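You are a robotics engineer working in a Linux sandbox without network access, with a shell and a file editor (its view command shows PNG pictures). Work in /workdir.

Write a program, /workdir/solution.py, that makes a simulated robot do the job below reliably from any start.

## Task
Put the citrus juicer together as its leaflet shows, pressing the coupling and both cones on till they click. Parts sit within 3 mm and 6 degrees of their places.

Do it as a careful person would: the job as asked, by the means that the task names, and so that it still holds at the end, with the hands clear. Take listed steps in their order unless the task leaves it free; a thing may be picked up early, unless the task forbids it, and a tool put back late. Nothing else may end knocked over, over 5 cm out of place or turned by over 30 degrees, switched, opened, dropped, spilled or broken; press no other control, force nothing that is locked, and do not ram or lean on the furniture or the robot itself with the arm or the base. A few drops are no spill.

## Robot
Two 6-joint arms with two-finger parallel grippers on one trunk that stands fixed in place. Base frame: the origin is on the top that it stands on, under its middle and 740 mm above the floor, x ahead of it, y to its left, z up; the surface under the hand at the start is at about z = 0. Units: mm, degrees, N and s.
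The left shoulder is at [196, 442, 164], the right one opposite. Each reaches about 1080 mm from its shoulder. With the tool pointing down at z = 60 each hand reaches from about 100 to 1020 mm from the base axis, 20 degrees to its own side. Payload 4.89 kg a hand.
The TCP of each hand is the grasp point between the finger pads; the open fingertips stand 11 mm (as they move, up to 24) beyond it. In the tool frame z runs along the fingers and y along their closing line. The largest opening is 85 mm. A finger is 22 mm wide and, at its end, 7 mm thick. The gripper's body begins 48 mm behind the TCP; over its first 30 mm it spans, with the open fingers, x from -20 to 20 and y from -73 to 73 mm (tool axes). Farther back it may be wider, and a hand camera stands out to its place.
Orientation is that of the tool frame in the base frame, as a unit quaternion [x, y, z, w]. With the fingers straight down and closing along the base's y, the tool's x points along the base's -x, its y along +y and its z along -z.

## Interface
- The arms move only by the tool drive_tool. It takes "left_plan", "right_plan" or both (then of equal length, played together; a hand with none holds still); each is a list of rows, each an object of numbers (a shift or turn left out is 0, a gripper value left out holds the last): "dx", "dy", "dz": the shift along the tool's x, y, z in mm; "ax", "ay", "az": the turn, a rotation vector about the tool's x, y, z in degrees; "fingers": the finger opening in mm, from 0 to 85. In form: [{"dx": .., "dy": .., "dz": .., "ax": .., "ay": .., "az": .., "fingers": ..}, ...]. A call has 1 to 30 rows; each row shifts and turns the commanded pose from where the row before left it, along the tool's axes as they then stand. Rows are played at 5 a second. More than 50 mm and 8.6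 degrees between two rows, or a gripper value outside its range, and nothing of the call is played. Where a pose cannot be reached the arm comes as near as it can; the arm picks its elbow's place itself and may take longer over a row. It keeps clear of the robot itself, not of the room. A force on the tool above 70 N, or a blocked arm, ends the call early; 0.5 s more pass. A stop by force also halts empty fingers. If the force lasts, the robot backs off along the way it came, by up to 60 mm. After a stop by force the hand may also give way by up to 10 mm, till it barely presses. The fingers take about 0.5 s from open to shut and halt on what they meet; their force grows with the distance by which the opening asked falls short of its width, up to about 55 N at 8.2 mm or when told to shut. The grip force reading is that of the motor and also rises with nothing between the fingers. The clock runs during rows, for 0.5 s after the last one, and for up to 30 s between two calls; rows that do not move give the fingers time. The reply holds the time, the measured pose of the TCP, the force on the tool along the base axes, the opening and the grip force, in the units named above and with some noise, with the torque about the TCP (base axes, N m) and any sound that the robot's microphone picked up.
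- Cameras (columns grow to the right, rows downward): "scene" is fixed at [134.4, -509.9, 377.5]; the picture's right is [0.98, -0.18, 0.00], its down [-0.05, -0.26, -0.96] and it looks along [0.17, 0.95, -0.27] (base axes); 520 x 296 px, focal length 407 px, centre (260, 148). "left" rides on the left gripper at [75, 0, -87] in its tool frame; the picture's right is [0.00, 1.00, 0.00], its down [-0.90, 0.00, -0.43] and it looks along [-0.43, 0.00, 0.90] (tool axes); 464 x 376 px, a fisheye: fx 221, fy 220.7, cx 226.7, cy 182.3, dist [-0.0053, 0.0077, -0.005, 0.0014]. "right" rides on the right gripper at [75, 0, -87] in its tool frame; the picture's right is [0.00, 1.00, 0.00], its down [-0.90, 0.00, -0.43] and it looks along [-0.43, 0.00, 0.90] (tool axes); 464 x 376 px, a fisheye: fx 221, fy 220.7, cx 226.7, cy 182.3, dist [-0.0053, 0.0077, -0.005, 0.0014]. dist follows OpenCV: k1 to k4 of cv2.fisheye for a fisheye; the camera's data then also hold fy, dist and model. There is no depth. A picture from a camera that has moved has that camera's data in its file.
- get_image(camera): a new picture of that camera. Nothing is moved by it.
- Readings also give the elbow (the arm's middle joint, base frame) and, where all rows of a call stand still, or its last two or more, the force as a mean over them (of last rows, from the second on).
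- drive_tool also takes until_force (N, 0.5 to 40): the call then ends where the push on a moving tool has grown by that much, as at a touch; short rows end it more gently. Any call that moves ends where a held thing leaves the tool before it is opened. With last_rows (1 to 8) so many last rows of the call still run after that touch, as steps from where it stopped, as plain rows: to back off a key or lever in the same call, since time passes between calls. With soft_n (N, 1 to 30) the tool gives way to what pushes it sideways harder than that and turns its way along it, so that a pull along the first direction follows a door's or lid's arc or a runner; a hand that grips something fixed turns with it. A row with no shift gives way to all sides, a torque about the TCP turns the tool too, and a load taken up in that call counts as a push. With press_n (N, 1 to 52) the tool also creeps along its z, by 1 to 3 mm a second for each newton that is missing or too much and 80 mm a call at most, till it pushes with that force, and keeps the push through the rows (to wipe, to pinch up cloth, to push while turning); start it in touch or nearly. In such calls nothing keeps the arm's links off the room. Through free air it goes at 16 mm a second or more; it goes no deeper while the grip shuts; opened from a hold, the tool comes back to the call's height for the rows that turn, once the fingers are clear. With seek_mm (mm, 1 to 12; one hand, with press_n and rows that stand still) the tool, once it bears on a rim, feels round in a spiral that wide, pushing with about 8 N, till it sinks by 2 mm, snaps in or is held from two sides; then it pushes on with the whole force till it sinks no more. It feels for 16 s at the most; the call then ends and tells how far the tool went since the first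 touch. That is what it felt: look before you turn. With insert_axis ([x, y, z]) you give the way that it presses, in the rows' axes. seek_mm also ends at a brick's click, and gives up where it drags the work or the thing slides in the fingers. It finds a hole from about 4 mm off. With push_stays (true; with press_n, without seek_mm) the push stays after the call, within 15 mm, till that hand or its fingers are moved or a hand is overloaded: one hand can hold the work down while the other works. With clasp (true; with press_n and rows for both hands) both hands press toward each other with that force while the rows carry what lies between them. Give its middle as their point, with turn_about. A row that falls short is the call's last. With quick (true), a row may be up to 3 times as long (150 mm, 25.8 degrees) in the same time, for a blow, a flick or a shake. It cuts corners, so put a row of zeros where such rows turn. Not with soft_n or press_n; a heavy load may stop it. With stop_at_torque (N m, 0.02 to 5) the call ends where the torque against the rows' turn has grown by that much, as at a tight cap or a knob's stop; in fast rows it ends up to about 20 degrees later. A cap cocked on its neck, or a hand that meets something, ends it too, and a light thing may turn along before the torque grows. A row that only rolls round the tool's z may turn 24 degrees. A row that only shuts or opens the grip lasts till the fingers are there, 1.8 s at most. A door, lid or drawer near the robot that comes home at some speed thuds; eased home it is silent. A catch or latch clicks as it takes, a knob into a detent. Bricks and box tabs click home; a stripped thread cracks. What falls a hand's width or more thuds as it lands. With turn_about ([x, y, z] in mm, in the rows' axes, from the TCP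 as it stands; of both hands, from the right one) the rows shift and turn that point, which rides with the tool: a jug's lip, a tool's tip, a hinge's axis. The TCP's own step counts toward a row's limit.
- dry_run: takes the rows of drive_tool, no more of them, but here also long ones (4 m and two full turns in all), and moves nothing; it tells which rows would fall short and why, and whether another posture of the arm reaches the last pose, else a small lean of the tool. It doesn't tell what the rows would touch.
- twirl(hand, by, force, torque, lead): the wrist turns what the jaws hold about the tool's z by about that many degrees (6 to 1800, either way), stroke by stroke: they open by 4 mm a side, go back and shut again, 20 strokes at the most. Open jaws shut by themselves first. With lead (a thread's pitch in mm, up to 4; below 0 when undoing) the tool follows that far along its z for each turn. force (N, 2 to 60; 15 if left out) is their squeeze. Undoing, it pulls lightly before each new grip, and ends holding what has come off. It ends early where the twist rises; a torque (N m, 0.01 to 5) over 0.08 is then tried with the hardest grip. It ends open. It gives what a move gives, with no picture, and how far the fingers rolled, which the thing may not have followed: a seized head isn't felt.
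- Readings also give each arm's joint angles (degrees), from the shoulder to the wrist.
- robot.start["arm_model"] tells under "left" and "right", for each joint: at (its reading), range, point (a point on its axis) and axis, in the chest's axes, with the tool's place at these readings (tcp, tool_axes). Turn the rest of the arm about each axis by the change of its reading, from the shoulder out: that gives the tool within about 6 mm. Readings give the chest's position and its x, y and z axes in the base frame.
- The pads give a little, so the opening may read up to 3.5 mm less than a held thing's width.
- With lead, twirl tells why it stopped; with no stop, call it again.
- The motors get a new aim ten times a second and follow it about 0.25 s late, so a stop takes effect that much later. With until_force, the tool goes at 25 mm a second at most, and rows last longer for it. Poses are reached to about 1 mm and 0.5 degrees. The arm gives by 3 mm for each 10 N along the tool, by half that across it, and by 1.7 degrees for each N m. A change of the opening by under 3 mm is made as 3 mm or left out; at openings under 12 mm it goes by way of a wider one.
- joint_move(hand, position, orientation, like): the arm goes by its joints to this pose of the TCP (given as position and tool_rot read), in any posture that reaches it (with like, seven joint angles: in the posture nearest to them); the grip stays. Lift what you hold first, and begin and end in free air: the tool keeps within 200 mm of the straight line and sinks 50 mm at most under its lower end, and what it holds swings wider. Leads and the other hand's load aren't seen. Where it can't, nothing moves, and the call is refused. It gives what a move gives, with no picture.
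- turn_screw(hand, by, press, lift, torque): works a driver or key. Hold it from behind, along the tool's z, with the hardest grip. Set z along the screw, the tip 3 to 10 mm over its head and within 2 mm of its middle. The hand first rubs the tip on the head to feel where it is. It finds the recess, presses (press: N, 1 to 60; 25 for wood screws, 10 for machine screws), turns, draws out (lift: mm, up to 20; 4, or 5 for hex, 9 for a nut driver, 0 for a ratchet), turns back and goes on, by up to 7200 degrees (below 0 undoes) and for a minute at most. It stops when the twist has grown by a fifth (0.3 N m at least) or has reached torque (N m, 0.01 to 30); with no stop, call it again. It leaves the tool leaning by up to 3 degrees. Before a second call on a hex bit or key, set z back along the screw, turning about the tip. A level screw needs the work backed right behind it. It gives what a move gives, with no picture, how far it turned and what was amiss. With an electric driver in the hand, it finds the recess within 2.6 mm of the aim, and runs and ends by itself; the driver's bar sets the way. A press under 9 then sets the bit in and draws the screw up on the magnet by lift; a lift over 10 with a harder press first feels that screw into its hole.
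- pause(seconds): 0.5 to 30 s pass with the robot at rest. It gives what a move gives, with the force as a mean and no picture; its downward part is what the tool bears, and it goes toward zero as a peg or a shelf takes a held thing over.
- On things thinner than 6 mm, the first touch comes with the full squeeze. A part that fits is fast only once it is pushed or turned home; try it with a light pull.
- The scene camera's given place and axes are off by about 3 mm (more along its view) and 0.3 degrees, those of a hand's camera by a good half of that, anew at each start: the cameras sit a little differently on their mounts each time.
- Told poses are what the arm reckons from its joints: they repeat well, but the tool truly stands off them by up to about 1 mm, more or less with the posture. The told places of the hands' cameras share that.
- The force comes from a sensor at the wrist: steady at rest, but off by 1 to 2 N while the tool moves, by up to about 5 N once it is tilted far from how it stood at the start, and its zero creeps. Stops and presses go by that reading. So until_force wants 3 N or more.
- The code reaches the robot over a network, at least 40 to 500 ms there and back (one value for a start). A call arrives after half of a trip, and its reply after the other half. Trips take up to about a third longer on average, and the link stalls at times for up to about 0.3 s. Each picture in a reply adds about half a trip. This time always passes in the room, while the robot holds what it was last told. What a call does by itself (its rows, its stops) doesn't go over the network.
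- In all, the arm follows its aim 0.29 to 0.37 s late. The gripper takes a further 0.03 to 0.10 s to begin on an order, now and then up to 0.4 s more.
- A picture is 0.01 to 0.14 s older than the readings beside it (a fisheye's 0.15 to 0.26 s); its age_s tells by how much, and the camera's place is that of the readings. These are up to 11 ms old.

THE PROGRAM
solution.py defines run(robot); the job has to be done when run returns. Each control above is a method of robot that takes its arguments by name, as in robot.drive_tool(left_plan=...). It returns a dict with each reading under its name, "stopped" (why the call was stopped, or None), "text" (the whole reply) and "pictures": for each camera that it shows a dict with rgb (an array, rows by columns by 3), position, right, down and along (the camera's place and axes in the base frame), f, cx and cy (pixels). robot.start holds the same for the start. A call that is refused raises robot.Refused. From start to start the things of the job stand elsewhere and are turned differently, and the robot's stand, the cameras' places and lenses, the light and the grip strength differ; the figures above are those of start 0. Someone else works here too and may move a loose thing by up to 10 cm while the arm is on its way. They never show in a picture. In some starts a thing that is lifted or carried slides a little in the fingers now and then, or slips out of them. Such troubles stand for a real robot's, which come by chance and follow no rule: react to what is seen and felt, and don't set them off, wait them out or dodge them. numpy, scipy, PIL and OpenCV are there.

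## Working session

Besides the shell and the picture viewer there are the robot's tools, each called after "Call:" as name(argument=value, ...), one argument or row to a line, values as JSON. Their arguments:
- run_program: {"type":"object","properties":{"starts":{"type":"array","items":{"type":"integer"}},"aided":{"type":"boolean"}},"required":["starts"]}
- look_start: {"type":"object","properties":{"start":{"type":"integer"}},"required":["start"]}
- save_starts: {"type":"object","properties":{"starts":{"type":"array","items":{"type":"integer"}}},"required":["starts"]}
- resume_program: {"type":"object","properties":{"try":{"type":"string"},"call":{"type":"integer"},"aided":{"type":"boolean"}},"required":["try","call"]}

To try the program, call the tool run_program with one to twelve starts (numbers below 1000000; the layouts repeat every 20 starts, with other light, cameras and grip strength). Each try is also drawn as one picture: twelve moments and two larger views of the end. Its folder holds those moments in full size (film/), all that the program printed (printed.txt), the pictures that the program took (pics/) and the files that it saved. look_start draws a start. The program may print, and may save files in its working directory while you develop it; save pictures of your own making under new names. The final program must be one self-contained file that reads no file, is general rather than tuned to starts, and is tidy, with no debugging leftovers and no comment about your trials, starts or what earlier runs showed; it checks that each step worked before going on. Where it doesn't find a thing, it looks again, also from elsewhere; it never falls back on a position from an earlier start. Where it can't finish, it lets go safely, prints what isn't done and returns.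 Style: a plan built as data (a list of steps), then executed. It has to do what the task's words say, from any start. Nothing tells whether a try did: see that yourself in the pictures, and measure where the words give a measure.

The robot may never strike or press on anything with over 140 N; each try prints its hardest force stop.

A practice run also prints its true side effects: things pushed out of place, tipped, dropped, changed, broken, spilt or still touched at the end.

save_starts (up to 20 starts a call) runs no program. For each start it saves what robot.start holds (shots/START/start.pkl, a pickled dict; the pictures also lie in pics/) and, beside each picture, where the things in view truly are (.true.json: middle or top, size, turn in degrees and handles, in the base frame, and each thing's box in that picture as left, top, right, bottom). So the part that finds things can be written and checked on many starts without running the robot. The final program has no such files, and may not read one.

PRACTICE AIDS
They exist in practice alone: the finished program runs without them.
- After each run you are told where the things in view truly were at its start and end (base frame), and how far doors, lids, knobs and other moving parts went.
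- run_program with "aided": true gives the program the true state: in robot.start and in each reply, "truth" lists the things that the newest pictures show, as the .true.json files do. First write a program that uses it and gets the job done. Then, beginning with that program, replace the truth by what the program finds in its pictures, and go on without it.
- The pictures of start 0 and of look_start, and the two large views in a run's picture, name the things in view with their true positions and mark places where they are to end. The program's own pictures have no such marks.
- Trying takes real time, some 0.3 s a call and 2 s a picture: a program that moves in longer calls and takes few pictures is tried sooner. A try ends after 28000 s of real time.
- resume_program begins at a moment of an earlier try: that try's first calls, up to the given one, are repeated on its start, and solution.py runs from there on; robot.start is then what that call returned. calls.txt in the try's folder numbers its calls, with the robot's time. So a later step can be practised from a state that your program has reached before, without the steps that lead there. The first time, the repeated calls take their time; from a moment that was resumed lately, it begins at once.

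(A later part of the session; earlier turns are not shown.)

```bash
cd /workdir && cat dev/parts.py dev/see.py
```

```text
@dataclass(frozen=True)
class Part:
    name: str
    posts: tuple            # (offset along its x, radius, height) of the cylinders that enclose it
    seat: float = 0.0       # height of its foot in the finished juicer
    entry: float = 0.0      # height of its foot where it first meets the parts below
    entered: float = 0.0    # how far short of its seat it is at the most, once it has found its way in
    width: float = 0.0      # across the place where it is gripped
    grip_at: float = 0.0    # height of the fingers' lowest corner on it
    leans: tuple = (0,)     # how far the tool may lean on it
    bears: float = 9.0      # the push that it takes without shifting in the fingers
    click_at: tuple = ()    # finger opening and height at which it is pressed home
    lies: tuple = ()        # its tilt and the height of its middle when it has fallen over
    rights: tuple = ()      # tilts from which it rocks back onto its foot

    @property
    def radius(self):
        return max(abs(offset) + radius for offset, radius, _ in self.posts)

    @property
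    def height(self):
        return max(height for *_, height in self.posts)


BASE = Part("motor base", ((0, 58, 68), (0, 4, 74)))
HOLDER = Part("spindle holder", ((-10, 29, 18), (10, 29, 18)))
COUPLING = Part("drive coupling", ((0, 11, 30),), 62, 74, 10, 22, 8, (0, 15, 30, 45), 45, (8, 30), (90, 11))
SPINDLE = Part("drive spindle", ((0, 6.5, 54),), 76, 92, 9, 13, 22, (0, 10, 20, 30, 40, 50), lies=(90, 6.5))
PITCHER = Part("juice pitcher", ((0, 58, 60), (76, 14, 56), (-62, 9, 60)), 62, 92, 20, 30, 22, (0, 8, 16, 24))
BASKET = Part("pulp basket", ((0, 63, 26),), 106, 116, 6.5, 22, 2.8, (0, 6, 12, 18))
RING = Part("pulp control ring", ((0, 45, 3), (38, 10, 23)), 109, 114, 3.2, 6, 15, (0, 10, 20, 30, 40), 3.5, (), (166, 3), (62, 74, -74))
LIME = Part("lime cone", ((0, 22, 18), (0, 15, 34)), 116, 130, 10, 36, 3, (0, 10, 20, 30, 38, 45), 20, (12, 31), (115, 15), (30, 42))
LEMON = Part("lemon cone", ((0, 28, 26), (0, 20, 46)), 119, 135, 11, 56, 3, (0, 10, 20, 30, 38, 45), 20, (16, 42), (122, 20), (25, 38))
COVER = Part("dust cover", ((0, 58, 32), (0, 45, 48), (0, 11, 64)), 124, 132, 5, 21, 52, (0, 10, 20, 30, 40))

ORDER = (BASE, COUPLING, SPINDLE, PITCHER, BASKET, RING, LIME, LEMON, COVER)
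# The part whose turn a part takes on in the juicer, and the turn after which it sits the same.
KEYS = {SPINDLE: (COUPLING, 60), PITCHER: (BASE, 360), RING: (PITCHER, 360)}
# What the fingers can meet on top of the juicer: inner radius, outer radius and height of each part's rings.
RELIEF = {BASE: ((-9, 50, 62), (50, 58, 68), (-9, 4, 74)), COUPLING: ((-9, 11, 92),), SPINDLE: ((-9, 5, 130),),
          PITCHER: ((54, 59, 122), (-9, 15, 102)), BASKET: ((-9, 55, 109), (55, 63, 132)), RING: ((-9, 45, 112),),
          LIME: ((-9, 20, 128), (-9, 10, 150)), LEMON: ((-9, 27, 140), (-9, 16, 165))}
# The handle and the tab: how far out and how deep down the fingers straddle them, and their width.
LEVERS = {PITCHER: (80, 42, 8), RING: (40, 17, 20)}
FINGER_HALF = 11.0
HOLDER_FLOOR = 4.0


def standing(x, y, yaw=0.0, height=0.0):
    return np.array([x, y, height], float), rz(yaw)


def lying(part, x, y, yaw):
    """A part that has fallen over, with its middle at x, y and its top facing yaw."""
    tilt, height = part.lies
    axes = rz(yaw) @ ry(tilt) @ rz(180)
    return np.array([x, y, height]) - part.height / 2 * axes[:, 2], axes


def tilted(part, x, y, yaw, tilt):
    """A part on the edge of its foot, from where it comes to stand at x, y."""
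    edge = np.array([math.copysign(part.posts[0][1], tilt), 0, 0])
    return compose(standing(x, y, yaw), (edge - ry(tilt) @ edge, ry(tilt) @ rz(180)))


def end_for_end(part):
    return part.height * UP, np.diag([1.0, -1.0, -1.0])


def is_lying(pose):
    return -0.985 < pose[1][2, 2] < 0.7


def is_toppled(part, pose):
    return bool(part.rights) and is_lying(pose)


def yaw_of(pose):
    return heading_of(pose[1][:, 2 if is_lying(pose) else 0])


def middle_of(part, pose):
    return pose[0] + part.height / 2 * pose[1][:, 2]


def is_seated(part, pose):
    return abs(pose[0][2] - part.seat) < 0.01


def is_perched(part, pose):
    """Whether the part rests on the juicer, but not in its seat."""
    return middle_of(part, pose)[2] > 55 and not is_seated(part, pose)


def posts_of(part, pose):
    slant = math.hypot(*pose[1][2, :2])
    if is_lying(pose):
        top = max(pose[0][2] + part.radius * slant, middle_of(part, pose)[2] + part.lies[1])
        return [(*(pose[0] + share * part.height * pose[1][:, 2])[:2], part.radius + 3, top) for share in (0.2, 0.5, 0.8)]
    foot = middle_of(part, pose)[2] - part.height / 2
    return [(*(pose[0] + pose[1] @ [offset, 0, height / 2])[:2], radius + slant * height / 2, foot + height + slant * (abs(offset) + radius))
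            for offset, radius, height in part.posts]


def balls_of(part):
    balls = []
    for offset, radius, height in part.posts:
        size = min(radius, max(height / 2, 14))
        for level in np.linspace(min(size, height / 2), max(height - size, height / 2), 1 + (height > 2.2 * size)):
            balls += [(*point, 1.15 * size) for point in circle(radius - size, level, 10 if radius > size else 1) + [offset, 0, 0]]
    return np.array(balls)


def tool_on(point, azimuth, lean, gap):
    """The tool pose whose finger ends straddle the upright through point and come down to its height."""
    axes = rz(azimuth) @ ry(lean) @ DOWN
    inset = FINGER_HALF * max(0.0, 1 - abs(lean) / 45)
    on_pad = [-np.sign(lean) * (FINGER_HALF - inset), 0, tip_reach(gap)]
    return point + UP * inset * math.sin(math.radians(abs(lean))) - axes @ on_pad, axes


class Grasps(NamedTuple):
    tools: tuple            # tool poses in the part's frame
    prices: np.ndarray
    width: float
    seats: bool             # whether the part can be fitted or stood up in this grasp, or only be moved

    @property
    def opening(self):
        return self.width + 14

    def only(self, index):
        return self._replace(tools=pick_out(self.tools, index), prices=self.prices[index])


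def upright_grasps(point, azimuths, leans, width, seats):
    choices = [(azimuth, lean) for lean in sorted({*leans, *np.negative(leans)}) for azimuth in azimuths]
    return Grasps(stacked([tool_on(np.array(point, float), azimuth, lean, width) for azimuth, lean in choices]),
                  np.array([12 * abs(lean) / max(leans) + (lean < 0) for _, lean in choices]), width, seats)


def side_grasps(part, height, tilts, seats):
    """Grasps round a lying part; tilted toward its top, they let the hand stand it up."""
    tools, width = [], 2 * part.radius
    for tilt in tilts:
        depth = min((part.radius - 1 - FINGER_HALF * abs(math.sin(math.radians(tilt)))) / math.cos(math.radians(tilt)), 8)
        for flip in (0, 180):
            axes = ry(90 - tilt) @ DOWN @ rz(flip)
            tools.append((height * UP - axes[:, 2] * (tip_reach(width) - depth), axes))
    return Grasps(stacked(tools), np.abs(np.repeat(tilts, 2) - tilts[0]) / 3, width, seats)


def grasps_of(part, pose):
    if is_toppled(part, pose) and part is RING:
        sides = [upright_grasps((0, y, part.height - 6), (0, 180), (25, 35, 45, 55, 65), 35, True) for y in (-27, 27)]
        return [side._replace(tools=compose(end_for_end(part), side.tools)) for side in sides]
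    if is_toppled(part, pose):
        return [side_grasps(part, 7, (10, 20, 0, 30, -10, -25, -35, -45, -55), True)]
    if is_lying(pose):
        ends = upright_grasps((0, 0, 2), (90, 270), (0, 10, 20, 30, 40, 48), part.height, False)
        height = 16 if part is COUPLING else 26
        return [side_grasps(part, height, (45, 38, 52, 31, 59), True), side_grasps(part, height, (0, 15, -15, 30, -30, 45, -45), False),
                ends._replace(tools=compose(inverse(lying(part, 0, 0, 0)), ends.tools), prices=ends.prices + 5)]
    if part is RING:
        return [upright_grasps((38, 0, 15), (90, 270), part.leans, part.width, True),
                upright_grasps((38, 0, 7), (90, 270), part.leans, part.width, False),
                upright_grasps((38, 0, 7), (0, 180), part.leans, 20, False)]
    azimuths = range(15, 360, 30) if part is SPINDLE else range(0, 360, 15)
    around = upright_grasps((0, 0, part.grip_at), azimuths, part.leans, part.width, True)
    if pose[1][2, 2] < 0:
        return [around._replace(tools=compose(end_for_end(part), around.tools), seats=False)]
    return [around]


# Tints: weights of red, green and blue that set a part off from what lies behind it.
LIGHT, DARK = (0.33, 0.33, 0.33), (-0.33, -0.33, -0.33)
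ORANGE, BLUE = (0.7, 0.0, -0.7), (-0.7, 0.0, 0.7)
YELLOW, GREEN = (-0.2, 0.8, -0.6), (-0.5, 0.8, -0.3)


class Look(NamedTuple):
    spot: tuple             # colour, radius and height by which the part is spotted from above
    outlines: list          # convex bodies, each with its tint (None where either side may be the lighter one)
    enough: float           # the match of the outlines from which on the part counts as seen
    marks: list = ()        # outlines that tell how it is turned
    facing: tuple = ()      # the side from which the marks show best


# Colours: ranges of hue, saturation and brightness, in shares of the bench's colour.
ANY = (-999, 999)
GREENISH = (75, 135), (0.3, 9), ANY
GLINTING = "bare metal, which has no colour of its own but strong contrasts"
LOOKS = {
    BASKET: Look((None, 60.5, 25.5), [(lathe((62.6, 25.7)), LIGHT), (lathe((59.5, 25.5)), DARK), (lathe((6.8, 7.4)), DARK)], 0.17),
    BASE: Look((None, 52, 67.5), [(lathe((58, 5), (57.2, 54), (54.2, 67.5)), LIGHT), (lathe((54.2, 67.5)), LIGHT),
                                  (lathe((50.1, 67)), DARK)], 0.21, [(box((-28, 28), (-58,), (24, 38)), DARK)], (0, -1, 0.8)),
    RING: Look((((5, 33), (0.2, 9), ANY), 44, 2), [(lathe((44.7, 0), (44.7, 3)), ORANGE), (lathe((11.2, 1.5)), BLUE)], 0.5,
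               [(box((35.5, 41), (-8, 8), (2, 22)), None), (box((36, 41), (-8, 8), (21,)), LIGHT)], (-0.3, 0, 1)),
    LEMON: Look((((38, 64), (0.5, 9), ANY), 27, 14), [(lathe((28, 0), (27.3, 13), (22, 26), (13.6, 38), (2, 46)), YELLOW)], 0.55),
    LIME: Look((GREENISH, 20, 10), [(lathe((21.5, 0), (21.8, 2), (16.2, 18), (10.8, 27), (1.8, 34)), YELLOW)], 0.55),
    COVER: Look((GREENISH, 11, 58), [(lathe((10.5, 49), (10.2, 63.5)), GREEN)], 0.5),
    HOLDER: Look((((22, 58), (0.14, 0.5), (0.5, 9)), 25, 16),
                 [(box((-28, 28), (-22, 22), (0, 18)), ORANGE), (box((-28, 28), (-22, 22), (18,)), None)], 0.4),
    COUPLING: Look(((ANY, (-9, 0.45), (-9, 0.65)), 13, 13), [(lathe((10.6, 0), (10.6, 30)), DARK)], 0.55),
    PITCHER: Look((None, 56.5, 59.5), [(lathe((58.3, 59.5)), LIGHT), (lathe((54.8, 59.5)), DARK), (lathe((48.3, 2.5)), LIGHT),
                                       (lathe((15.2, 39.3)), LIGHT), (lathe((11.7, 39.3)), DARK)], 0.14,
                  [(box((55, 82), (-3.5, 3.5), (13, 19.5)), LIGHT), (box((55, 91), (-2.5, 2.5), (12, 56)), LIGHT)], (0.3, 0.3, 1)),
    SPINDLE: Look((GLINTING, 20, 7), [(lathe((5, 0), (5.4, 18), (5.4, 40)), LIGHT), (lathe((2.8, 18), (2.8, 54)), LIGHT)], 0.2)}
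SOCKET, BORE = [(lathe((5.4, 30)), DARK)], [(lathe((3.7, 30)), DARK)]
PADS = [*((box((-9.6, 10.7), (side * 42.2, side * 44.4), (-27.2, 7.7)), DARK) for side in (-1, 1)),
        *((box((10.7,), (side * 44.4, side * 49.6), (-27.2, 7.7)), None) for side in (-1, 1))]


def outline(eye, points, spacing=2.5):
    """Evenly spaced points along the edge of a convex body as it is seen from the eye."""
    ahead = unit(points.mean(axis=0) - eye)
    rays = points - eye
    flat = rays @ np.linalg.svd([ahead])[2][1:].T / np.maximum(rays @ ahead, 1)[:, None]
    hull = cv2.convexHull((flat * 1000).astype(np.float32), returnPoints=False)[:, 0]
    hull = np.append(hull, hull[0])
    length = np.append(0, np.cumsum(np.linalg.norm(np.diff(flat[hull], axis=0), axis=1))) * np.linalg.norm(points.mean(axis=0) - eye)
    at = np.linspace(0, length[-1], int(np.clip(length[-1] / spacing, 16, 90)), endpoint=False)
    return np.stack([np.interp(at, length, points[hull, axis]) for axis in range(3)], axis=-1)


def finger_bodies(gap):
    tip, half = tip_reach(gap), gap / 2
    sizes = ((12, half - 0.5, half + 8, tip - 40, tip + 1), (14, half + 5, half + 15, tip - 50, tip - 14),
             (19, half, half + 32, tip - 70, tip - 41), (22, 0, 78, -82, -48))
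    return [box((-wide, wide), side * np.linspace(inner, outer, 4), (back, front))
            for side in (-1, 1) for wide, inner, outer, back, front in sizes]


class View:
    """A hand camera's picture, the pose that it was taken from, and where in it nothing is in the way."""

    def __init__(self, picture, tool, mount):
        self.rgb = cv2.GaussianBlur(picture["rgb"].astype(np.float32), (0, 0), 0.9)
        self.tool = tool
        self.camera = tool[0] + tool[1] @ mount, np.array([picture[key] for key in ("right", "down", "along")]).T
        self.focal, self.centre = np.array([picture["f"], picture["fy"]]), np.array([picture["cx"], picture["cy"]])
        self.bend = [*picture["dist"][::-1], 1.0]
        rows, columns = np.indices(self.rgb.shape[:2])
        self.shown = (np.hypot(columns - self.centre[0], rows - self.centre[1]) < 1.04 * self.focal[0]).astype(np.uint8)
        self.shown[[0, 1, -2, -1]] = self.shown[:, [0, 1, -2, -1]] = 0
        self.fields = {}

    def project(self, points):
        local = (points - self.camera[0]) @ self.camera[1]
        off = np.maximum(np.hypot(local[..., 0], local[..., 1]), 1e-9)
        angle = np.arctan2(off, local[..., 2])
        bent = angle * np.polyval(self.bend, np.minimum(angle, 1.3) ** 2)
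        return local[..., :2] * (bent / off)[..., None] * self.focal + self.centre

    def sample(self, image, pixels):
        flat = np.asarray(pixels, np.float32).reshape(-1, pixels.shape[-2], 2)
        return cv2.remap(image, flat, None, cv2.INTER_LINEAR).reshape(pixels.shape[:-1] + image.shape[2:])

    def sees(self, points):
        return self.sample(self.shown, self.project(points)) > 0

    def hide(self, points):
        cv2.fillPoly(self.shown, [self.project(outline(self.camera[0], points)).round().astype(np.int32)], 0)

    def hide_balls(self, centres, radii):
        for centre, radius in zip(centres, radii):
            ray = centre - self.camera[0]
            if np.linalg.norm(ray) > radius + 20 and unit(ray) @ self.camera[1][:, 2] > 0:
                self.hide(centre + circle(1.1 * radius, 0, 12)[:, :2] @ np.linalg.svd([ray])[2][1:])

    def blurred(self):
        view = copy.copy(self)
        view.rgb, view.fields = cv2.GaussianBlur(self.rgb, (0, 0), 2), {}
        return view

    def slopes(self, tint):
        """The picture's gradient toward a tint, scaled so that all clear edges are about equally strong."""
        if tint not in self.fields:
            level = np.sqrt(self.rgb + 4) @ np.float32(tint)
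            field = np.dstack([cv2.Scharr(level, -1, 1, 0), cv2.Scharr(level, -1, 0, 1)])
            size = np.linalg.norm(field, axis=-1)
            grain = np.percentile(size[self.shown > 0], 35)
            self.fields[tint] = field / (cv2.dilate(size, np.ones((5, 5))) + 3 * grain)[..., None]
        return self.fields[tint]

    def from_above(self, image, xs, ys, height=0.0):
        """The image as it would lie on a level plane, and how much each cell of that plane counts."""
        points = box(xs, ys, [height]).reshape(len(xs), len(ys), 3)
        pixels = self.project(points)
        steep = (self.camera[0][2] - height) / np.linalg.norm(points - self.camera[0], axis=-1)
        return self.sample(image, pixels), np.float32(self.sample(self.shown, pixels) * np.maximum(steep - 0.45, 0))

    def tones(self):
        """The picture in shares of the bench's own colour, which takes the light and the camera's cast out of it."""
        if "tones" not in self.fields:
            colours, weights = self.from_above(self.rgb, np.arange(120, 500, 10), self.camera[0][1] + np.arange(-400, 400, 10))
            self.fields["tones"] = self.rgb / np.median(colours[weights >= 0.5 * weights.max()] + 1, axis=0)
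        return self.fields["tones"]

    def likeness(self, colour):
        """How much each pixel is of a colour (ranges of hue, saturation and brightness), or else of a light line."""
        if colour is GLINTING:
            level = np.log(self.rgb.mean(axis=-1) + 5)
            return 1.7 * np.tanh(10 * np.abs(cv2.GaussianBlur(level, (0, 0), 0.7) - cv2.GaussianBlur(level, (0, 0), 4)))
        if colour is None:
            level = np.sqrt(self.rgb.mean(axis=-1))
            ridge = level - cv2.GaussianBlur(level, (0, 0), 1.5)
            return np.tanh(ridge / (3 * np.median(np.abs(ridge[self.shown > 0]))))
        values = cv2.cvtColor(self.tones(), cv2.COLOR_RGB2HSV)
        low, high = np.float32(colour).T
        return np.clip(0.5 + np.minimum(values - low, high - values) / np.float32([10, 0.08, 0.2]), 0, 1).min(axis=-1)

    def matches(self, looks, pose, moves):
        """How well the outlines lie on edges of the picture after each small move, and how many of their points show."""
        total, count = np.zeros(len(moves[0])), 0
        for body, tint in looks:
            points = outline((self.camera[0] - pose[0]) @ pose[1], body)
            pixels = self.project(placed(pose, points))
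            normals = unit(np.roll(pixels, -1, axis=0) - np.roll(pixels, 1, axis=0))[:, ::-1] * [1, -1]
            normals *= -np.sign(((pixels - pixels.mean(axis=0)) * normals).sum())
            seen = self.sample(self.shown, pixels) > 0
            if seen.any():
                moved = self.project(placed(compose(pose, moves), points[seen]))
                along = (self.sample(self.slopes(tint or LIGHT), moved) * normals[seen]).sum(axis=-1)
                total += (along if tint else 1.3 * np.abs(along) - 0.3).sum(axis=-1)
                count += seen.sum()
        return total, count


STILL = np.zeros((1, 3)), np.eye(3)[None]


def match(views, looks, pose, moves=STILL):
    totals, counts = zip(*(view.matches(looks, pose, moves) for view in views))
    return sum(totals) / (sum(counts) + 5)


def best_step(views, looks, pose, steps, pivot):
    """The pose after the step (a shift and a turn about the pivot, in its own axes) that matches best, and its match."""
    turns = turn(steps[:, 3:])
    moves = steps[:, :3] + pivot - turns @ pivot, turns
    scores = match(views, looks, pose, moves)
    return compose(pose, pick_out(moves, scores.argmax())), scores.max()


def fit(views, looks, pose, spans, pivot=np.zeros(3)):
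    """Shifts and turns a pose within the spans (the longest step of each kind) till its outlines match."""
    spans = np.array(spans, float)
    nearest = min(np.linalg.norm(view.camera[0] - pose[0]) / view.focal[0] for view in views)
    size = max(np.linalg.norm(body - pivot, axis=1).max() for body, _ in looks)
    reach = np.linalg.norm(spans[:, :3], axis=1) + size * np.radians(np.linalg.norm(spans[:, 3:], axis=1))
    counts = np.ceil(reach / (1.5 * nearest)).astype(int)
    for _ in range(4):
        pose, score = best_step(views, looks, pose, box(*(np.linspace(-1, 1, 2 * count + 1) for count in counts)) @ spans, pivot)
        spans, counts = 1.1 * spans / counts[:, None], np.full(len(spans), 2)
    return pose, score


CELL = 3.0


def mosaic(views, image_of, xs, ys, height=0.0):
    flat = [view.from_above(image_of(view), xs, ys, height) for view in views]
    return sum(cue * weight for cue, weight in flat) / (sum(weight for _, weight in flat) + 0.02)


def sightings(views, spot, xs, ys, level):
    """The likely places of a spot (colour, radius, height) above a level: a disc of the colour, or a ring of edges."""
    colour, radius, height = spot
    offsets = CELL * np.arange(-int(radius / CELL) - 6, int(radius / CELL) + 7)
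    distance = np.hypot(offsets, offsets[:, None])
    inside = np.abs(distance - radius) < 2 if colour is None else distance < radius
    around = np.abs(distance - radius - (7 if colour is None else 11)) < 4
    cue = mosaic(views, lambda view: view.likeness(colour), xs, ys, level + height)
    score = cv2.filter2D(cue, -1, inside / inside.sum() - around / around.sum())
    peaks = np.argwhere(score >= np.maximum(cv2.dilate(score, np.ones((15, 15))), 0.35))
    return sorted(((score[i, j], np.array([xs[i], ys[j], level + 1])) for i, j in peaks), key=lambda entry: -entry[0])


def bench_edge(views):
    """Where the dark joint between the bench and the wall on the left runs, if it shows."""
    xs, ys = np.arange(130, 560, CELL), np.arange(400, 1300, CELL)
    total, count = np.zeros((2, len(ys)))
    for view in views:
        light, weight = view.from_above(view.tones().mean(axis=-1), xs, ys)
        weight = cv2.erode(weight, np.ones((1, 11)))
        dip = np.minimum(np.roll(light, 4, axis=1), np.roll(light, -4, axis=1)) - light
        total += (weight * np.clip(dip / 0.06, -1, 1)).sum(axis=0)
        count += weight.sum(axis=0)
    score = total / (count + 3)
    return ys[score.argmax()], score.max()


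def leaflet_place(views, edge):
    """The front edge and the middle of the white leaflet that stands behind the parts."""
    xs, ys = np.arange(420, 640, CELL), np.arange(edge - 800, edge, CELL)
    light = mosaic(views, lambda view: view.tones().min(axis=-1), xs, ys)
    step = np.clip(np.roll(light, -2, axis=0) - np.roll(light, 2, axis=0), 0, 0.3) / 0.3
    step = cv2.dilate(step, np.ones((3, 1)))[3:-3]
    along = np.abs(CELL * np.arange(-85, 86))
    score = ndimage.correlate1d(step, np.where(along < 210, 1.0, -1.0) / (420 / CELL), axis=1, mode="constant")
    i, j = np.unravel_index(score.argmax(), score.shape)
    return xs[i + 3], ys[j], score[i, j]


YAWS = np.arange(0, 360, 2.0)


def bearings(view, marks, position, slant):
    """For each yaw, how well the marks of a part with that slant match, and how many of their points show."""
    moves = np.zeros((5, 3)), turn(YAWS[:5, None] * UP) @ rz(-YAWS[2])
    result = np.zeros((2, len(YAWS)))
    for first in range(0, len(YAWS), 5):
        result[0, first:first + 5], result[1, first:first + 5] = view.matches(marks, (position, slant @ rz(YAWS[first + 2])), moves)
    return result


def lettering(view, position):
    """The same for the dark brand name on the band round the motor base."""
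    band = np.stack([circle(57.8, height, len(YAWS)) for height in range(16, 47)]) @ rz(90)
    rays = view.camera[0] - position - band[15]
    sharpness = (unit(rays) * unit(band[15] * [1, 1, 0])).sum(axis=-1) * view.focal[0] / np.linalg.norm(rays, axis=-1)
    weight = view.sees(position + band[6:-6]).all(axis=0) * np.clip(4 * sharpness - 1, 0, 1)
    light = view.sample(view.rgb, view.project(position + band)).mean(axis=-1) + 1
    dark = np.clip((1 - light / ndimage.grey_closing(light, (11, 1)))[11:20].max(axis=0) / 0.13, 0, 1)
    return 55 * ndimage.uniform_filter1d([weight * (2 * dark - 1), weight], 29, mode="wrap")


def socket_turn(view, pose):
    """By how much the coupling's hexagon socket is turned against the pose."""
    light = view.sample(view.rgb, view.project(placed(pose, circle(5.2, 30, 60)))).mean(axis=-1)
    return -np.angle(np.fft.rfft(light)[6], deg=True) / 6
```

```bash
cd /workdir && cat dev/kin.py dev/motion.py
```

```text
import copy
import functools
import itertools
import math
from dataclasses import dataclass
from typing import NamedTuple

import cv2
import numpy as np
from scipy import ndimage
from scipy.sparse.csgraph import shortest_path
from scipy.spatial.transform import Rotation

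UP = np.array([0.0, 0.0, 1.0])
DOWN = np.diag([-1.0, 1.0, -1.0])
HANDS = ("left", "right")


def turn(vector):
    return Rotation.from_rotvec(vector, degrees=True).as_matrix()


def turn_of(matrix):
    return Rotation.from_matrix(matrix).as_rotvec(degrees=True)


def rz(angle):
    return turn([0.0, 0.0, angle])


def ry(angle):
    return turn([0.0, angle, 0.0])


def unit(vector):
    return vector / np.maximum(np.linalg.norm(vector, axis=-1, keepdims=True), 1e-9)


def wrap(angle, period=360.0):
    return (angle + period / 2) % period - period / 2


def apply(axes, vector):
    return (axes @ np.asarray(vector, float)[..., None])[..., 0]


def compose(outer, inner):
    return outer[0] + apply(outer[1], inner[0]), outer[1] @ inner[1]


def placed(pose, points):
    return pose[0][..., None, :] + points @ np.swapaxes(pose[1], -1, -2)


def inverse(pose):
    return -pose[1].T @ pose[0], pose[1].T


def stacked(poses):
    return np.array([pose[0] for pose in poses]), np.array([pose[1] for pose in poses])


def pick_out(poses, index):
    return poses[0][index], poses[1][index]


def raised(pose, height, back=0.0):
    return pose[0] + height * UP - back * pose[1][..., 2], pose[1]


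def heading_of(vector):
    return math.degrees(math.atan2(vector[1], vector[0]))


def circle(radius, height, count=72):
    angle = np.linspace(0, 2 * np.pi, count, endpoint=False)
    return np.stack([radius * np.cos(angle), radius * np.sin(angle), np.full(count, float(height))], axis=-1)


def box(*sides):
    return np.stack(np.meshgrid(*sides, indexing="ij"), axis=-1).reshape(-1, len(sides)).astype(float)


def lathe(*profile):
    return np.vstack([circle(radius, height, 48) for radius, height in profile])


def tip_reach(gap):
    return float(np.interp(gap, [0, 20, 40, 60, 85], [24.0, 24.0, 22.7, 18.9, 11.0]))


def hand_balls(gap):
    tip, half = tip_reach(gap), gap / 2
    balls = [(0, 0, -135, 42), (0, 0, -105, 40), (82, 0, -98, 26), (52, 0, -112, 16)]
    for s in (-1, 1):
        balls += [(0, s * 18, -74, 27), (0, s * (46 + 0.12 * gap), -68, 19), (0, s * (33 + 0.25 * gap), tip - 68, 17),
                  (0, s * (half + 14), tip - 48, 16), (0, s * (half + 5), tip - 28, 12),
                  (6, s * (half + 3.5), tip - 7, 6), (-6, s * (half + 3.5), tip - 7, 6)]
    return np.array(balls, float)


class Arm:
    LATERAL, SHOULDER_OUT, ELBOW_OUT, UPPER, FORE, WRIST, TOOL = 134.0, 138.0, 7.0, 425.0, 392.0, 100.0, 242.0

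    def __init__(self, hand, start):
        model = start["arm_model"][hand]
        self.side = 1.0 if hand == "left" else -1.0
        self.root = np.array(start["chest position"]) + model["point"][0]
        self.limits = np.delete(np.array(model["range"]), 2, axis=0)

    def frames(self, joints):
        q = np.radians(np.atleast_2d(joints))[:, :, None]
        heading = -self.side * q[:, 0]
        ahead = np.hstack([np.cos(heading), np.sin(heading), 0 * heading])
        inward = self.side * np.cross(ahead, UP)
        elbow = self.root + self.UPPER * (np.sin(q[:, 1]) * ahead + np.cos(q[:, 1]) * UP)
        fore = q[:, 1] + q[:, 2]
        wrist = elbow + self.FORE * (np.sin(fore) * ahead + np.cos(fore) * UP)
        pitch = fore - q[:, 3]
        out = np.cos(pitch) * ahead - np.sin(pitch) * UP
        z = -(np.cos(pitch) * UP + np.sin(pitch) * ahead) * np.sin(q[:, 4]) + inward * np.cos(q[:, 4])
        x = -out * np.cos(q[:, 5]) + self.side * np.cross(z, out) * np.sin(q[:, 5])
        centre = wrist + self.LATERAL * inward + self.WRIST * out
        return inward, elbow, wrist, out, centre, np.stack([x, np.cross(z, x), z], axis=-1)

    def pose(self, joints):
        *_, centre, axes = self.frames(joints)
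        return centre + self.TOOL * axes[..., 2], axes

    def joints(self, position, axes):
        axes = np.reshape(axes, (-1, 3, 3))
        z = axes[..., 2]
        centre = np.reshape(position, (-1, 3)) - self.TOOL * z - self.root
        with np.errstate(invalid="ignore"):
            heading = np.arctan2(centre[:, 1], centre[:, 0]) + self.side * np.arcsin(self.LATERAL / np.hypot(*centre[:, :2].T))
            ahead = np.stack([np.cos(heading), np.sin(heading), 0 * heading], axis=-1)
            inward = self.side * np.cross(ahead, UP)
            out = unit(self.side * np.cross(inward, z))
            wrist = centre - self.WRIST * out
            far, high = (wrist * ahead).sum(-1), wrist[:, 2]
            bend = np.arccos((far ** 2 + high ** 2 - self.UPPER ** 2 - self.FORE ** 2) / (2 * self.UPPER * self.FORE))
            lift = np.arctan2(far, high) - np.arctan2(self.FORE * np.sin(bend), self.UPPER + self.FORE * np.cos(bend))
            pitch = np.arctan2(-out[:, 2], (out * ahead).sum(-1))
            x = axes[..., 0]
            roll = np.arctan2(self.side * (x * np.cross(z, out)).sum(-1), -(x * out).sum(-1))
            q = np.degrees(np.stack([-self.side * heading, lift, bend, lift + bend - pitch,
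                                     np.arccos((z * inward).sum(-1)), roll], axis=-1))
        return q

    def links(self, joints):
        inward, elbow, wrist, out, centre, axes = self.frames(joints)
        root = self.root + 0 * inward
        z = axes[..., 2]
        return [(root - 140 * UP, root + 20 * UP, 62, 4),
                (root + 60 * inward, root + 158 * inward, 60, 3),
                (root + 138 * inward + 0.15 * (elbow - root), root + 138 * inward + 0.9 * (elbow - root), 52, 7),
                (elbow + 20 * inward, elbow + 147 * inward, 58, 4),
                (elbow + 7 * inward + 0.15 * (wrist - elbow), wrist + 7 * inward, 41, 9),
                (wrist - 13 * inward, wrist + 127 * inward, 42, 5),
                (centre - 110 * out, centre + 10 * out, 42, 4),
                (centre - 20 * z, centre + 80 * z, 42, 4)]

    def balls(self, joints, gap, load=()):
        groups = []
        for a, b, radius, count in self.links(joints):
            points = a[:, None] + np.linspace(0, 1, count)[:, None] * (b - a)[:, None]
            groups.append((points, np.full(count, float(radius))))
        position, axes = self.pose(joints)
        for local in (hand_balls(gap), np.reshape(load, (-1, 4))):
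            groups.append((position[:, None] + local[:, :3] @ axes.transpose(0, 2, 1), local[:, 3]))
        return groups


def between(first, second):
    (p, r), (q, s) = first, second
    square = (p ** 2).sum(-1)[:, :, None] + (q ** 2).sum(-1)[:, None, :] - 2 * p @ q.transpose(0, 2, 1)
    return (np.sqrt(np.maximum(square, 0)) - r[:, None] - s).min(axis=(1, 2))


def slimmed(groups):
    """The arm's balls with its load made smaller: the robot keeps a wide berth of itself, but not of what it holds."""
    return [*groups[:-1], (groups[-1][0], groups[-1][1] - 28)]


def joined(groups):
    return np.concatenate([g[0] for g in groups], axis=1), np.concatenate([g[1] for g in groups])


class Trouble(Exception):
    pass


MAST = np.vstack([np.linspace([12, 0, 110, 22], [-160, 0, 780, 22], 24),
                  [[-145, 0, 900, 85], [0, 0, 40, 45], [50, 0, 100, 32], [-40, 0, 100, 32]]])
HEADROOM = 100.0


def from_corner(side, top):
    return np.where((side > 0) & (top > 0), np.hypot(side, top), np.maximum(side, top))


class Room:
    def __init__(self):
        self.posts = {}
        self.wall = 560.0
        self.leaflet = None
        self.right_end = None

    def from_fixtures(self, points, radii):
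        x, y, z = np.moveaxis(points, -1, 0)
        gaps = [self.wall - 10 - y]
        if self.leaflet is None:
            gaps.append(np.maximum(450 - x, z - 280))
        else:
            front, middle = self.leaflet
            slope = (front - x) * 0.885 + z * 0.466
            gaps.append(np.maximum.reduce([slope, z - 268, np.abs(y - middle) - 213]) - 12)
            gaps.append(np.maximum.reduce([slope, z - 268, y - self.right_end + 40]) - 12)
            gaps.append(np.maximum(z - 25, y - self.right_end))
            gaps.append(np.maximum(z - 115, y - self.right_end + 60))
            gaps.append(front + 190 - x)
        return (np.minimum.reduce(gaps) - radii).min(axis=1)

    def things_at(self, point):
        return [thing for thing, posts in self.posts.items() if any(math.dist(post[:2], point[:2]) < post[2] + 4 for post in posts)]

    def from_things(self, points, radii, skip=()):
        x, y, z = np.moveaxis(points, -1, 0)
        gaps = np.full(x.shape, np.inf)
        for px, py, radius, height in [post for thing, posts in self.posts.items() if thing not in skip for post in posts]:
            gaps = np.minimum(gaps, from_corner(np.hypot(x - px, y - py) - radius, z - height) - 4)
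        return (gaps - radii).min(axis=1)


def rows_through(poses):
    rows = []
    for (p, axes), (q, next_axes) in zip(poses, poses[1:]):
        values = [*(axes.T @ (q - p)), *turn_of(axes.T @ next_axes)]
        rows.append(dict(zip(("dx", "dy", "dz", "ax", "ay", "az"), map(float, values))))
    return rows


def blend(start, end, share):
    return start[0] + share * (end[0] - start[0]), turn(share * turn_of(end[1] @ start[1].T)) @ start[1]


def apart(first, second):
    return np.linalg.norm(first[0] - second[0]), np.linalg.norm(turn_of(first[1] @ second[1].T))


def straight(start, end, step):
    distance, angle = apart(start, end)
    count = max(1, math.ceil(distance / step), math.ceil(angle / 7.8))
    return [blend(start, end, (i + 1) / count) for i in range(count)]


class Body:
    def __init__(self, robot):
        self.robot = robot
        self.state = robot.start
        self.arms = {hand: Arm(hand, robot.start) for hand in HANDS}
        self.room = Room()
        self.loads = {hand: () for hand in HANDS}
        self.aims = {hand: self.pose(hand) for hand in HANDS}
        self.cutoffs = {hand: -np.inf for hand in HANDS}
        self.dead_ends = {hand: [] for hand in HANDS}
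        self.clicks = 0
        self.random = np.random.default_rng(0)

    def other(self, hand):
        return HANDS[1 - HANDS.index(hand)]

    def pose(self, hand):
        return np.array(self.state[hand + "_position"]), Rotation.from_quat(self.state[hand + "_tool_rot"]).as_matrix()

    def joints(self, hand):
        return np.delete(self.state[hand + "_joint angles"], 2)

    def gap(self, hand):
        return self.state[hand + "_finger_gap"]

    def shape(self, hand):
        return self.arms[hand].balls(self.joints(hand), self.gap(hand), self.loads[hand])

    def margins(self, hand, joints, gap, load=(), skip=(), partner=True):
        """For each posture, its least clearance from things and from the robot itself, and its height over the bench."""
        arm = self.arms[hand]
        joints = np.atleast_2d(joints)
        result = np.full((2, len(joints)), -999.0)
        with np.errstate(invalid="ignore"):
            valid = ((joints > arm.limits[:, 0] + 4) & (joints < arm.limits[:, 1] - 3)).all(axis=1)
            valid &= (joints[:, 2] > 14) & (np.abs(joints[:, 4] - 90) < 62)
        if not valid.any():
            return result
        groups = arm.balls(joints[valid], gap, load)
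        moving, wrist, tool = joined(groups[1:]), joined(groups[5:]), joined(groups[8:])
        beside = self.shape(self.other(hand))
        result[0, valid] = np.minimum.reduce([
            between(joined(groups[:3]), joined(slimmed(groups[5:]))) - 34,
            between(joined(groups[4:6]), (tool[0][:, 2:], tool[1][2:])) - 25,
            between(moving, (MAST[None, :, :3], MAST[:, 3])) - 12,
            between(joined(slimmed(groups[1:])), joined(beside if partner else beside[:1])) - 40,
            self.room.from_fixtures(*joined(groups[2:])),
            self.room.from_things(*moving, skip)])
        result[1, valid] = (wrist[0][..., 2] - wrist[1])[:, wrist[1] > 8].min(axis=1)
        return result

    def slack(self, *posture, **options):
        return self.margins(*posture, **options).min(axis=0)

    def force(self, hand):
        return np.array(self.state[hand + "_force"])

    def listen(self, reply):
        self.clicks += any(word in str(reply.get("heard", "")) for word in ("snap", "click"))
        return reply

    def drive(self, hand, rows, **options):
        for first in range(0, len(rows), 30):
            self.state = self.listen(self.robot.drive_tool(**{hand + "_plan": rows[first:first + 30]}, **options))
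            if self.state["stopped"]:
                self.aims[hand] = self.pose(hand)
                break
        return self.state["stopped"]

    def follow(self, hand, poses, fingers=None, **options):
        """Drives through the poses. Rows count from the commanded pose, which is kept track of here."""
        rows = rows_through([self.aims[hand], *poses])
        if fingers is not None:
            rows[0]["fingers"] = float(fingers)
        self.aims[hand] = poses[-1]
        return self.drive(hand, rows, **options)

    def line(self, hand, pose, step=40.0, fingers=None):
        """Moves straight to the pose; on the way down, slowly and ready to stop at a touch."""
        guard = {"until_force": 12} if pose[0][2] < self.aims[hand][0][2] - 5 else {}
        if self.follow(hand, straight(self.aims[hand], pose, step), fingers, **guard):
            self.give_up(hand, pose)

    def give_up(self, hand, pose):
        if "left the tool" not in str(self.state["stopped"]):
            self.dead_ends[hand].append(self.arms[hand].joints(*pose))
        raise Trouble(f"the {hand} arm didn't get through")

    def shift(self, hand, height, step=40.0):
        self.line(hand, raised(self.aims[hand], height), step)

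    def feel(self, hand, pose, step):
        """Moves toward the pose until something is touched; tells whether it was."""
        return bool(self.follow(hand, straight(self.aims[hand], pose, step), until_force=3.5))

    def settle(self, hand):
        """Lets a free hand come to rest, so that further moves count from where it truly is."""
        self.state = self.listen(self.robot.pause(seconds=0.5))
        self.aims[hand] = self.pose(hand)

    def grip(self, hand, gap):
        self.drive(hand, [{"fingers": float(gap)}, {}, {}])

    def spread(self, hand, gap):
        """Sets the opening of empty fingers, from higher up where they would brush against something."""
        for _ in range(3):
            shapes = [self.arms[hand].balls(self.joints(hand), opening)[-2] for opening in np.linspace(self.gap(hand), gap, 5)]
            if self.room.from_things(*joined(shapes))[0] > 2:
                break
            self.shift(hand, 25)
        if abs(self.gap(hand) - gap) > 1:
            self.grip(hand, gap)

    def route(self, hand, start, goal):
        arm = self.arms[hand]

        def margins(joints):
            return self.margins(hand, joints, self.gap(hand), self.loads[hand]) - [[0], [HEADROOM]]

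        def free(a, b):
            along = np.linspace(0, 1, int(np.abs(b - a).max() / 2.5) + 3)
            least = np.minimum(ends[:, :1] * (a is start) * (1 - along), ends[:, 1:] * (b is goal) * along) - 1
            return (margins(a + along[:, None] * (b - a)) >= least).all()

        ends = np.minimum(margins([start, goal]), 0)
        if free(start, goal):
            return [start, goal]
        nodes = [start, goal]
        for spread in (8, 18, 35):
            share = self.random.uniform(0, 1, (60, 1)).round(1).clip(0, 1)
            share[:15], share[15:30] = 0, 1
            position, axes = arm.pose(start + share * (goal - start))
            position = position + self.random.normal(0, 3 * spread, (60, 3)) + UP * self.random.uniform(20, 220, (60, 1))
            vias = arm.joints(position, axes)
            vias[:, 5] = (start + share * (goal - start))[:, 5] + self.random.normal(0, spread, 60)
            nodes += list(vias[margins(vias).min(axis=0) > 5][:30])
            table = np.array(nodes)
            cost = np.linalg.norm((table[:, None] - table) * [1, 1, 1, 0.6, 0.6, 0.3], axis=-1) + 10
            known = set()
            for _ in range(150):
                before = shortest_path(cost, indices=0, return_predecessors=True)[1]
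                if before[1] < 0:
                    break
                chain = [1]
                while chain[0] != 0:
                    chain.insert(0, before[chain[0]])
                for i, j in zip(chain, chain[1:]):
                    if (i, j) not in known and not free(nodes[i], nodes[j]):
                        cost[i, j] = cost[j, i] = np.inf
                        break
                    known.add((i, j))
                else:
                    return [nodes[i] for i in chain]
        return None

    def sweep(self, hand, route, step=44.0, angle=7.5, sinking=12.0):
        fine = np.vstack([np.linspace(a, b, int(np.abs(b - a).max() / 0.3) + 2) for a, b in zip(route, route[1:])])
        position, axes = self.arms[hand].pose(fine)
        swing = np.degrees(Rotation.from_matrix(axes[1:] @ axes[:-1].transpose(0, 2, 1)).magnitude())
        drop = -np.diff(position[:, 2]) * (position[1:, 2] < 230)
        effort = np.maximum.reduce([np.linalg.norm(np.diff(position, axis=0), axis=1) / step, swing / angle, drop / sinking])
        effort = np.concatenate([[0], np.cumsum(effort)])
        picks = np.searchsorted(effort, np.linspace(0, effort[-1], math.ceil(effort[-1] * 1.08) + 2)).clip(0, len(fine) - 1)
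        return list(zip(position[picks], axes[picks]))

    def in_reach(self, hand, poses):
        if len(poses) > 31:
            poses = [poses[i] for i in np.linspace(0, len(poses) - 1, 31).round().astype(int)]
        rows = rows_through([self.pose(hand)] + poses[1:])
        return "fall short" not in self.listen(self.robot.dry_run(**{hand + "_plan": rows}))["text"]

    def travel_to(self, hand, goal):
        for _ in range(3):
            route = self.route(hand, self.joints(hand), goal)
            if route is None:
                break
            poses = self.sweep(hand, route)
            if not self.in_reach(hand, poses):
                continue
            if self.follow(hand, straight(self.aims[hand], poses[1], 46) + poses[2:]):
                self.give_up(hand, poses[-1])
            if apart(self.pose(hand), poses[-1])[0] > 4:
                self.settle(hand)
            if apart(self.pose(hand), poses[-1])[0] > 15:
                self.give_up(hand, poses[-1])
            return True
        return False

    def make_room(self, hand, joints):
        idle = self.other(hand)
        worker = joined(slimmed(self.arms[hand].balls(joints, self.gap(hand), self.loads[hand])[1:]))
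        rests = np.array([[heading, lift, 55 - lift, 55, 90, 0] for heading in range(-60, 91, 15) for lift in (-12, 0)], float)
        rests = rests[(self.slack(idle, rests, 85) > 5) & (rests[:, 0] > self.cutoffs[idle])]
        shapes = joined(self.arms[idle].balls(rests, 85))
        room = np.array([between(worker, (points[None], shapes[1])).min() for points in shapes[0]])
        wanted = np.clip(room.max(initial=0) - 15, 42, 110)
        if between(worker, joined(self.shape(idle))).min() > wanted and self.joints(idle)[0] > self.cutoffs[idle]:
            return True
        order = np.argsort(-np.minimum(room, 200) + 0.1 * np.abs(rests[:, 0]))
        return any(self.travel_to(idle, rests[i]) for i in order[:4] if room[i] > 40)

    def travel(self, hand, pose, then=()):
        """Takes the hand to the pose, with the other arm out of the way of that one and of those that follow."""
        joints = self.arms[hand].joints(*stacked([pose, *then]))
        if self.make_room(hand, joints) and self.travel_to(hand, joints[0]):
            return True
        way = np.vstack([np.linspace(self.joints(hand), joints[0], 8)[1:], joints])
        return self.make_room(hand, way) and self.travel_to(hand, joints[0])

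    def reach(self, hand, pose, then=()):
        if not self.travel(hand, pose, then):
            self.give_up(hand, pose)
```

```bash
cd /workdir && python3 dev/lg.py 32 220 30 136 f | cut -c1-220 | tail -50; ls
```

```text
136 NOROUTE right [62. 67. 8. 75. 90. 68.] [-60. 0. 55. 55. 90. 0.] [[-999.0, 52.0], [-999.0, 564.0]] other [74.8 -11.9 66.8 54.8 90. 0. ]
136 NOROUTE right [62. 67. 8. 75. 90. 68.] [15. 0. 55. 55. 90. 0.] [[-999.0, 52.0], [-999.0, 564.0]] other [74.8 -11.9 66.8 54.8 90. 0. ]
136 NOROUTE right [62. 67. 8. 75. 90. 68.] [15. -12. 67. 55. 90. 0.] [[-999.0, 52.0], [-999.0, 555.0]] other [74.8 -11.9 66.8 54.8 90. 0. ]
136 make_room NO ROOM
136 inspect NO VANTAGE
136 NOROUTE right [62. 67. 8. 75. 90. 68.] [-15. 0. 55. 55. 90. 0.] [[-999.0, 52.0], [-999.0, 564.0]] other [74.8 -11.9 66.8 54.8 90. 0. ]
136 NOROUTE right [62. 67. 8. 75. 90. 68.] [-30. -12. 67. 55. 90. 0.] [[-999.0, 52.0], [-999.0, 555.0]] other [74.8 -11.9 66.8 54.8 90. 0. ]
136 NOROUTE right [62. 67. 8. 75. 90. 68.] [-30. 0. 55. 55. 90. 0.] [[-999.0, 52.0], [-999.0, 564.0]] other [74.8 -11.9 66.8 54.8 90. 0. ]
136 NOROUTE right [62. 67. 8. 75. 90. 68.] [-15. -12. 67. 55. 90. 0.] [[-999.0, 52.0], [-999.0, 555.0]] other [74.8 -11.9 66.8 54.8 90. 0. ]
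136 make_room NO ROOM
136 NOROUTE right [62. 67. 8. 75. 90. 68.] [-15. -12. 67. 55. 90. 0.] [[-999.0, 52.0], [-999.0, 555.0]] other [74.8 -11.9 66.8 54.8 90. 0. ]
136 NOROUTE right [62. 67. 8. 75. 90. 68.] [0. 0. 55. 55. 90. 0.] [[-999.0, 52.0], [-999.0, 564.0]] other [74.8 -11.9 66.8 54.8 90. 0. ]
136 NOROUTE right [62. 67. 8. 75. 90. 68.] [-60. 0. 55. 55. 90. 0.] [[-999.0, 52.0], [-999.0, 564.0]] other [74.8 -11.9 66.8 54.8 90. 0. ]
136 NOROUTE right [62. 67. 8. 75. 90. 68.] [-30. -12. 67. 55. 90. 0.] [[-999.0, 52.0], [-999.0, 555.0]] other [74.8 -11.9 66.8 54.8 90. 0. ]
136 make_room NO ROOM
136 NOROUTE right [62. 67. 8. 75. 90. 68.] [0. -12. 67. 55. 90. 0.] [[-999.0, 52.0], [-999.0, 555.0]] other [74.8 -11.9 66.8 54.8 90. 0. ]
136 NOROUTE right [62. 67. 8. 75. 90. 68.] [-15. -12. 67. 55. 90. 0.] [[-999.0, 52.0], [-999.0, 555.0]] other [74.8 -11.9 66.8 54.8 90. 0. ]
136 NOROUTE right [62. 67. 8. 75. 90. 68.] [-15. 0. 55. 55. 90. 0.] [[-999.0, 52.0], [-999.0, 564.0]] other [74.8 -11.9 66.8 54.8 90. 0. ]
136 NOROUTE right [62. 67. 8. 75. 90. 68.] [-30. -12. 67. 55. 90. 0.] [[-999.0, 52.0], [-999.0, 555.0]] other [74.8 -11.9 66.8 54.8 90. 0. ]
136 make_room NO ROOM
136 NOROUTE right [62. 67. 8. 75. 90. 68.] [-60. 0. 55. 55. 90. 0.] [[-999.0, 52.0], [-999.0, 564.0]] other [74.8 -11.9 66.8 54.8 90. 0. ]
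136 NOROUTE right [62. 67. 8. 75. 90. 68.] [-15. -12. 67. 55. 90. 0.] [[-999.0, 52.0], [-999.0, 555.0]] other [74.8 -11.9 66.8 54.8 90. 0. ]
136 NOROUTE right [62. 67. 8. 75. 90. 68.] [-15. 0. 55. 55. 90. 0.] [[-999.0, 52.0], [-999.0, 564.0]] other [74.8 -11.9 66.8 54.8 90. 0. ]
136 NOROUTE right [62. 67. 8. 75. 90. 68.] [-45. 0. 55. 55. 90. 0.] [[-999.0, 52.0], [-999.0, 564.0]] other [74.8 -11.9 66.8 54.8 90. 0. ]
136 make_room NO ROOM
136 NOROUTE right [62. 67. 8. 75. 90. 68.] [-15. 0. 55. 55. 90. 0.] [[-999.0, 52.0], [-999.0, 564.0]] other [74.8 -11.9 66.8 54.8 90. 0. ]
136 NOROUTE right [62. 67. 8. 75. 90. 68.] [-30. -12. 67. 55. 90. 0.] [[-999.0, 52.0], [-999.0, 555.0]] other [74.8 -11.9 66.8 54.8 90. 0. ]
136 NOROUTE right [62. 67. 8. 75. 90. 68.] [-30. 0. 55. 55. 90. 0.] [[-999.0, 52.0], [-999.0, 564.0]] other [74.8 -11.9 66.8 54.8 90. 0. ]
136 NOROUTE right [62. 67. 8. 75. 90. 68.] [-45. 0. 55. 55. 90. 0.] [[-999.0, 52.0], [-999.0, 564.0]] other [74.8 -11.9 66.8 54.8 90. 0. ]
136 make_room NO ROOM
136 NOROUTE right [62. 67. 8. 75. 90. 68.] [-15. -12. 67. 55. 90. 0.] [[-999.0, 52.0], [-999.0, 555.0]] other [74.8 -11.9 66.8 54.8 90. 0. ]
136 NOROUTE right [62. 67. 8. 75. 90. 68.] [-60. 0. 55. 55. 90. 0.] [[-999.0, 52.0], [-999.0, 564.0]] other [74.8 -11.9 66.8 54.8 90. 0. ]
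136 NOROUTE right [62. 67. 8. 75. 90. 68.] [-30. -12. 67. 55. 90. 0.] [[-999.0, 52.0], [-999.0, 555.0]] other [74.8 -11.9 66.8 54.8 90. 0. ]
136 NOROUTE right [62. 67. 8. 75. 90. 68.] [-15. 0. 55. 55. 90. 0.] [[-999.0, 52.0], [-999.0, 564.0]] other [74.8 -11.9 66.8 54.8 90. 0. ]
136 make_room NO ROOM
136 NOROUTE right [62. 67. 8. 75. 90. 68.] [0. 0. 55. 55. 90. 0.] [[-999.0, 52.0], [-999.0, 564.0]] other [74.8 -11.9 66.8 54.8 90. 0. ]
136 NOROUTE right [62. 67. 8. 75. 90. 68.] [-15. -12. 67. 55. 90. 0.] [[-999.0, 52.0], [-999.0, 555.0]] other [74.8 -11.9 66.8 54.8 90. 0. ]
136 NOROUTE right [62. 67. 8. 75. 90. 68.] [0. -12. 67. 55. 90. 0.] [[-999.0, 52.0], [-999.0, 555.0]] other [74.8 -11.9 66.8 54.8 90. 0. ]
136 NOROUTE right [62. 67. 8. 75. 90. 68.] [15. 0. 55. 55. 90. 0.] [[-999.0, 52.0], [-999.0, 564.0]] other [74.8 -11.9 66.8 54.8 90. 0. ]
136 make_room NO ROOM
136 NOROUTE right [62. 67. 8. 75. 90. 68.] [0. -12. 67. 55. 90. 0.] [[-999.0, 52.0], [-999.0, 555.0]] other [74.8 -11.9 66.8 54.8 90. 0. ]
136 NOROUTE right [62. 67. 8. 75. 90. 68.] [15. 0. 55. 55. 90. 0.] [[-999.0, 52.0], [-999.0, 564.0]] other [74.8 -11.9 66.8 54.8 90. 0. ]
136 NOROUTE right [62. 67. 8. 75. 90. 68.] [-15. -12. 67. 55. 90. 0.] [[-999.0, 52.0], [-999.0, 555.0]] other [74.8 -11.9 66.8 54.8 90. 0. ]
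136 NOROUTE right [62. 67. 8. 75. 90. 68.] [-60. 0. 55. 55. 90. 0.] [[-999.0, 52.0], [-999.0, 564.0]] other [74.8 -11.9 66.8 54.8 90. 0. ]
136 make_room NO ROOM
136 inspect NO VANTAGE
136 Trying again: the coupling isn't to be seen.
136 make_room NO ROOM
136 TROUBLE all tries have failed
136 cpu 1289
dev
mk.sh
old
pics
runs
shots
solution.py
start0
tab.py
v
```

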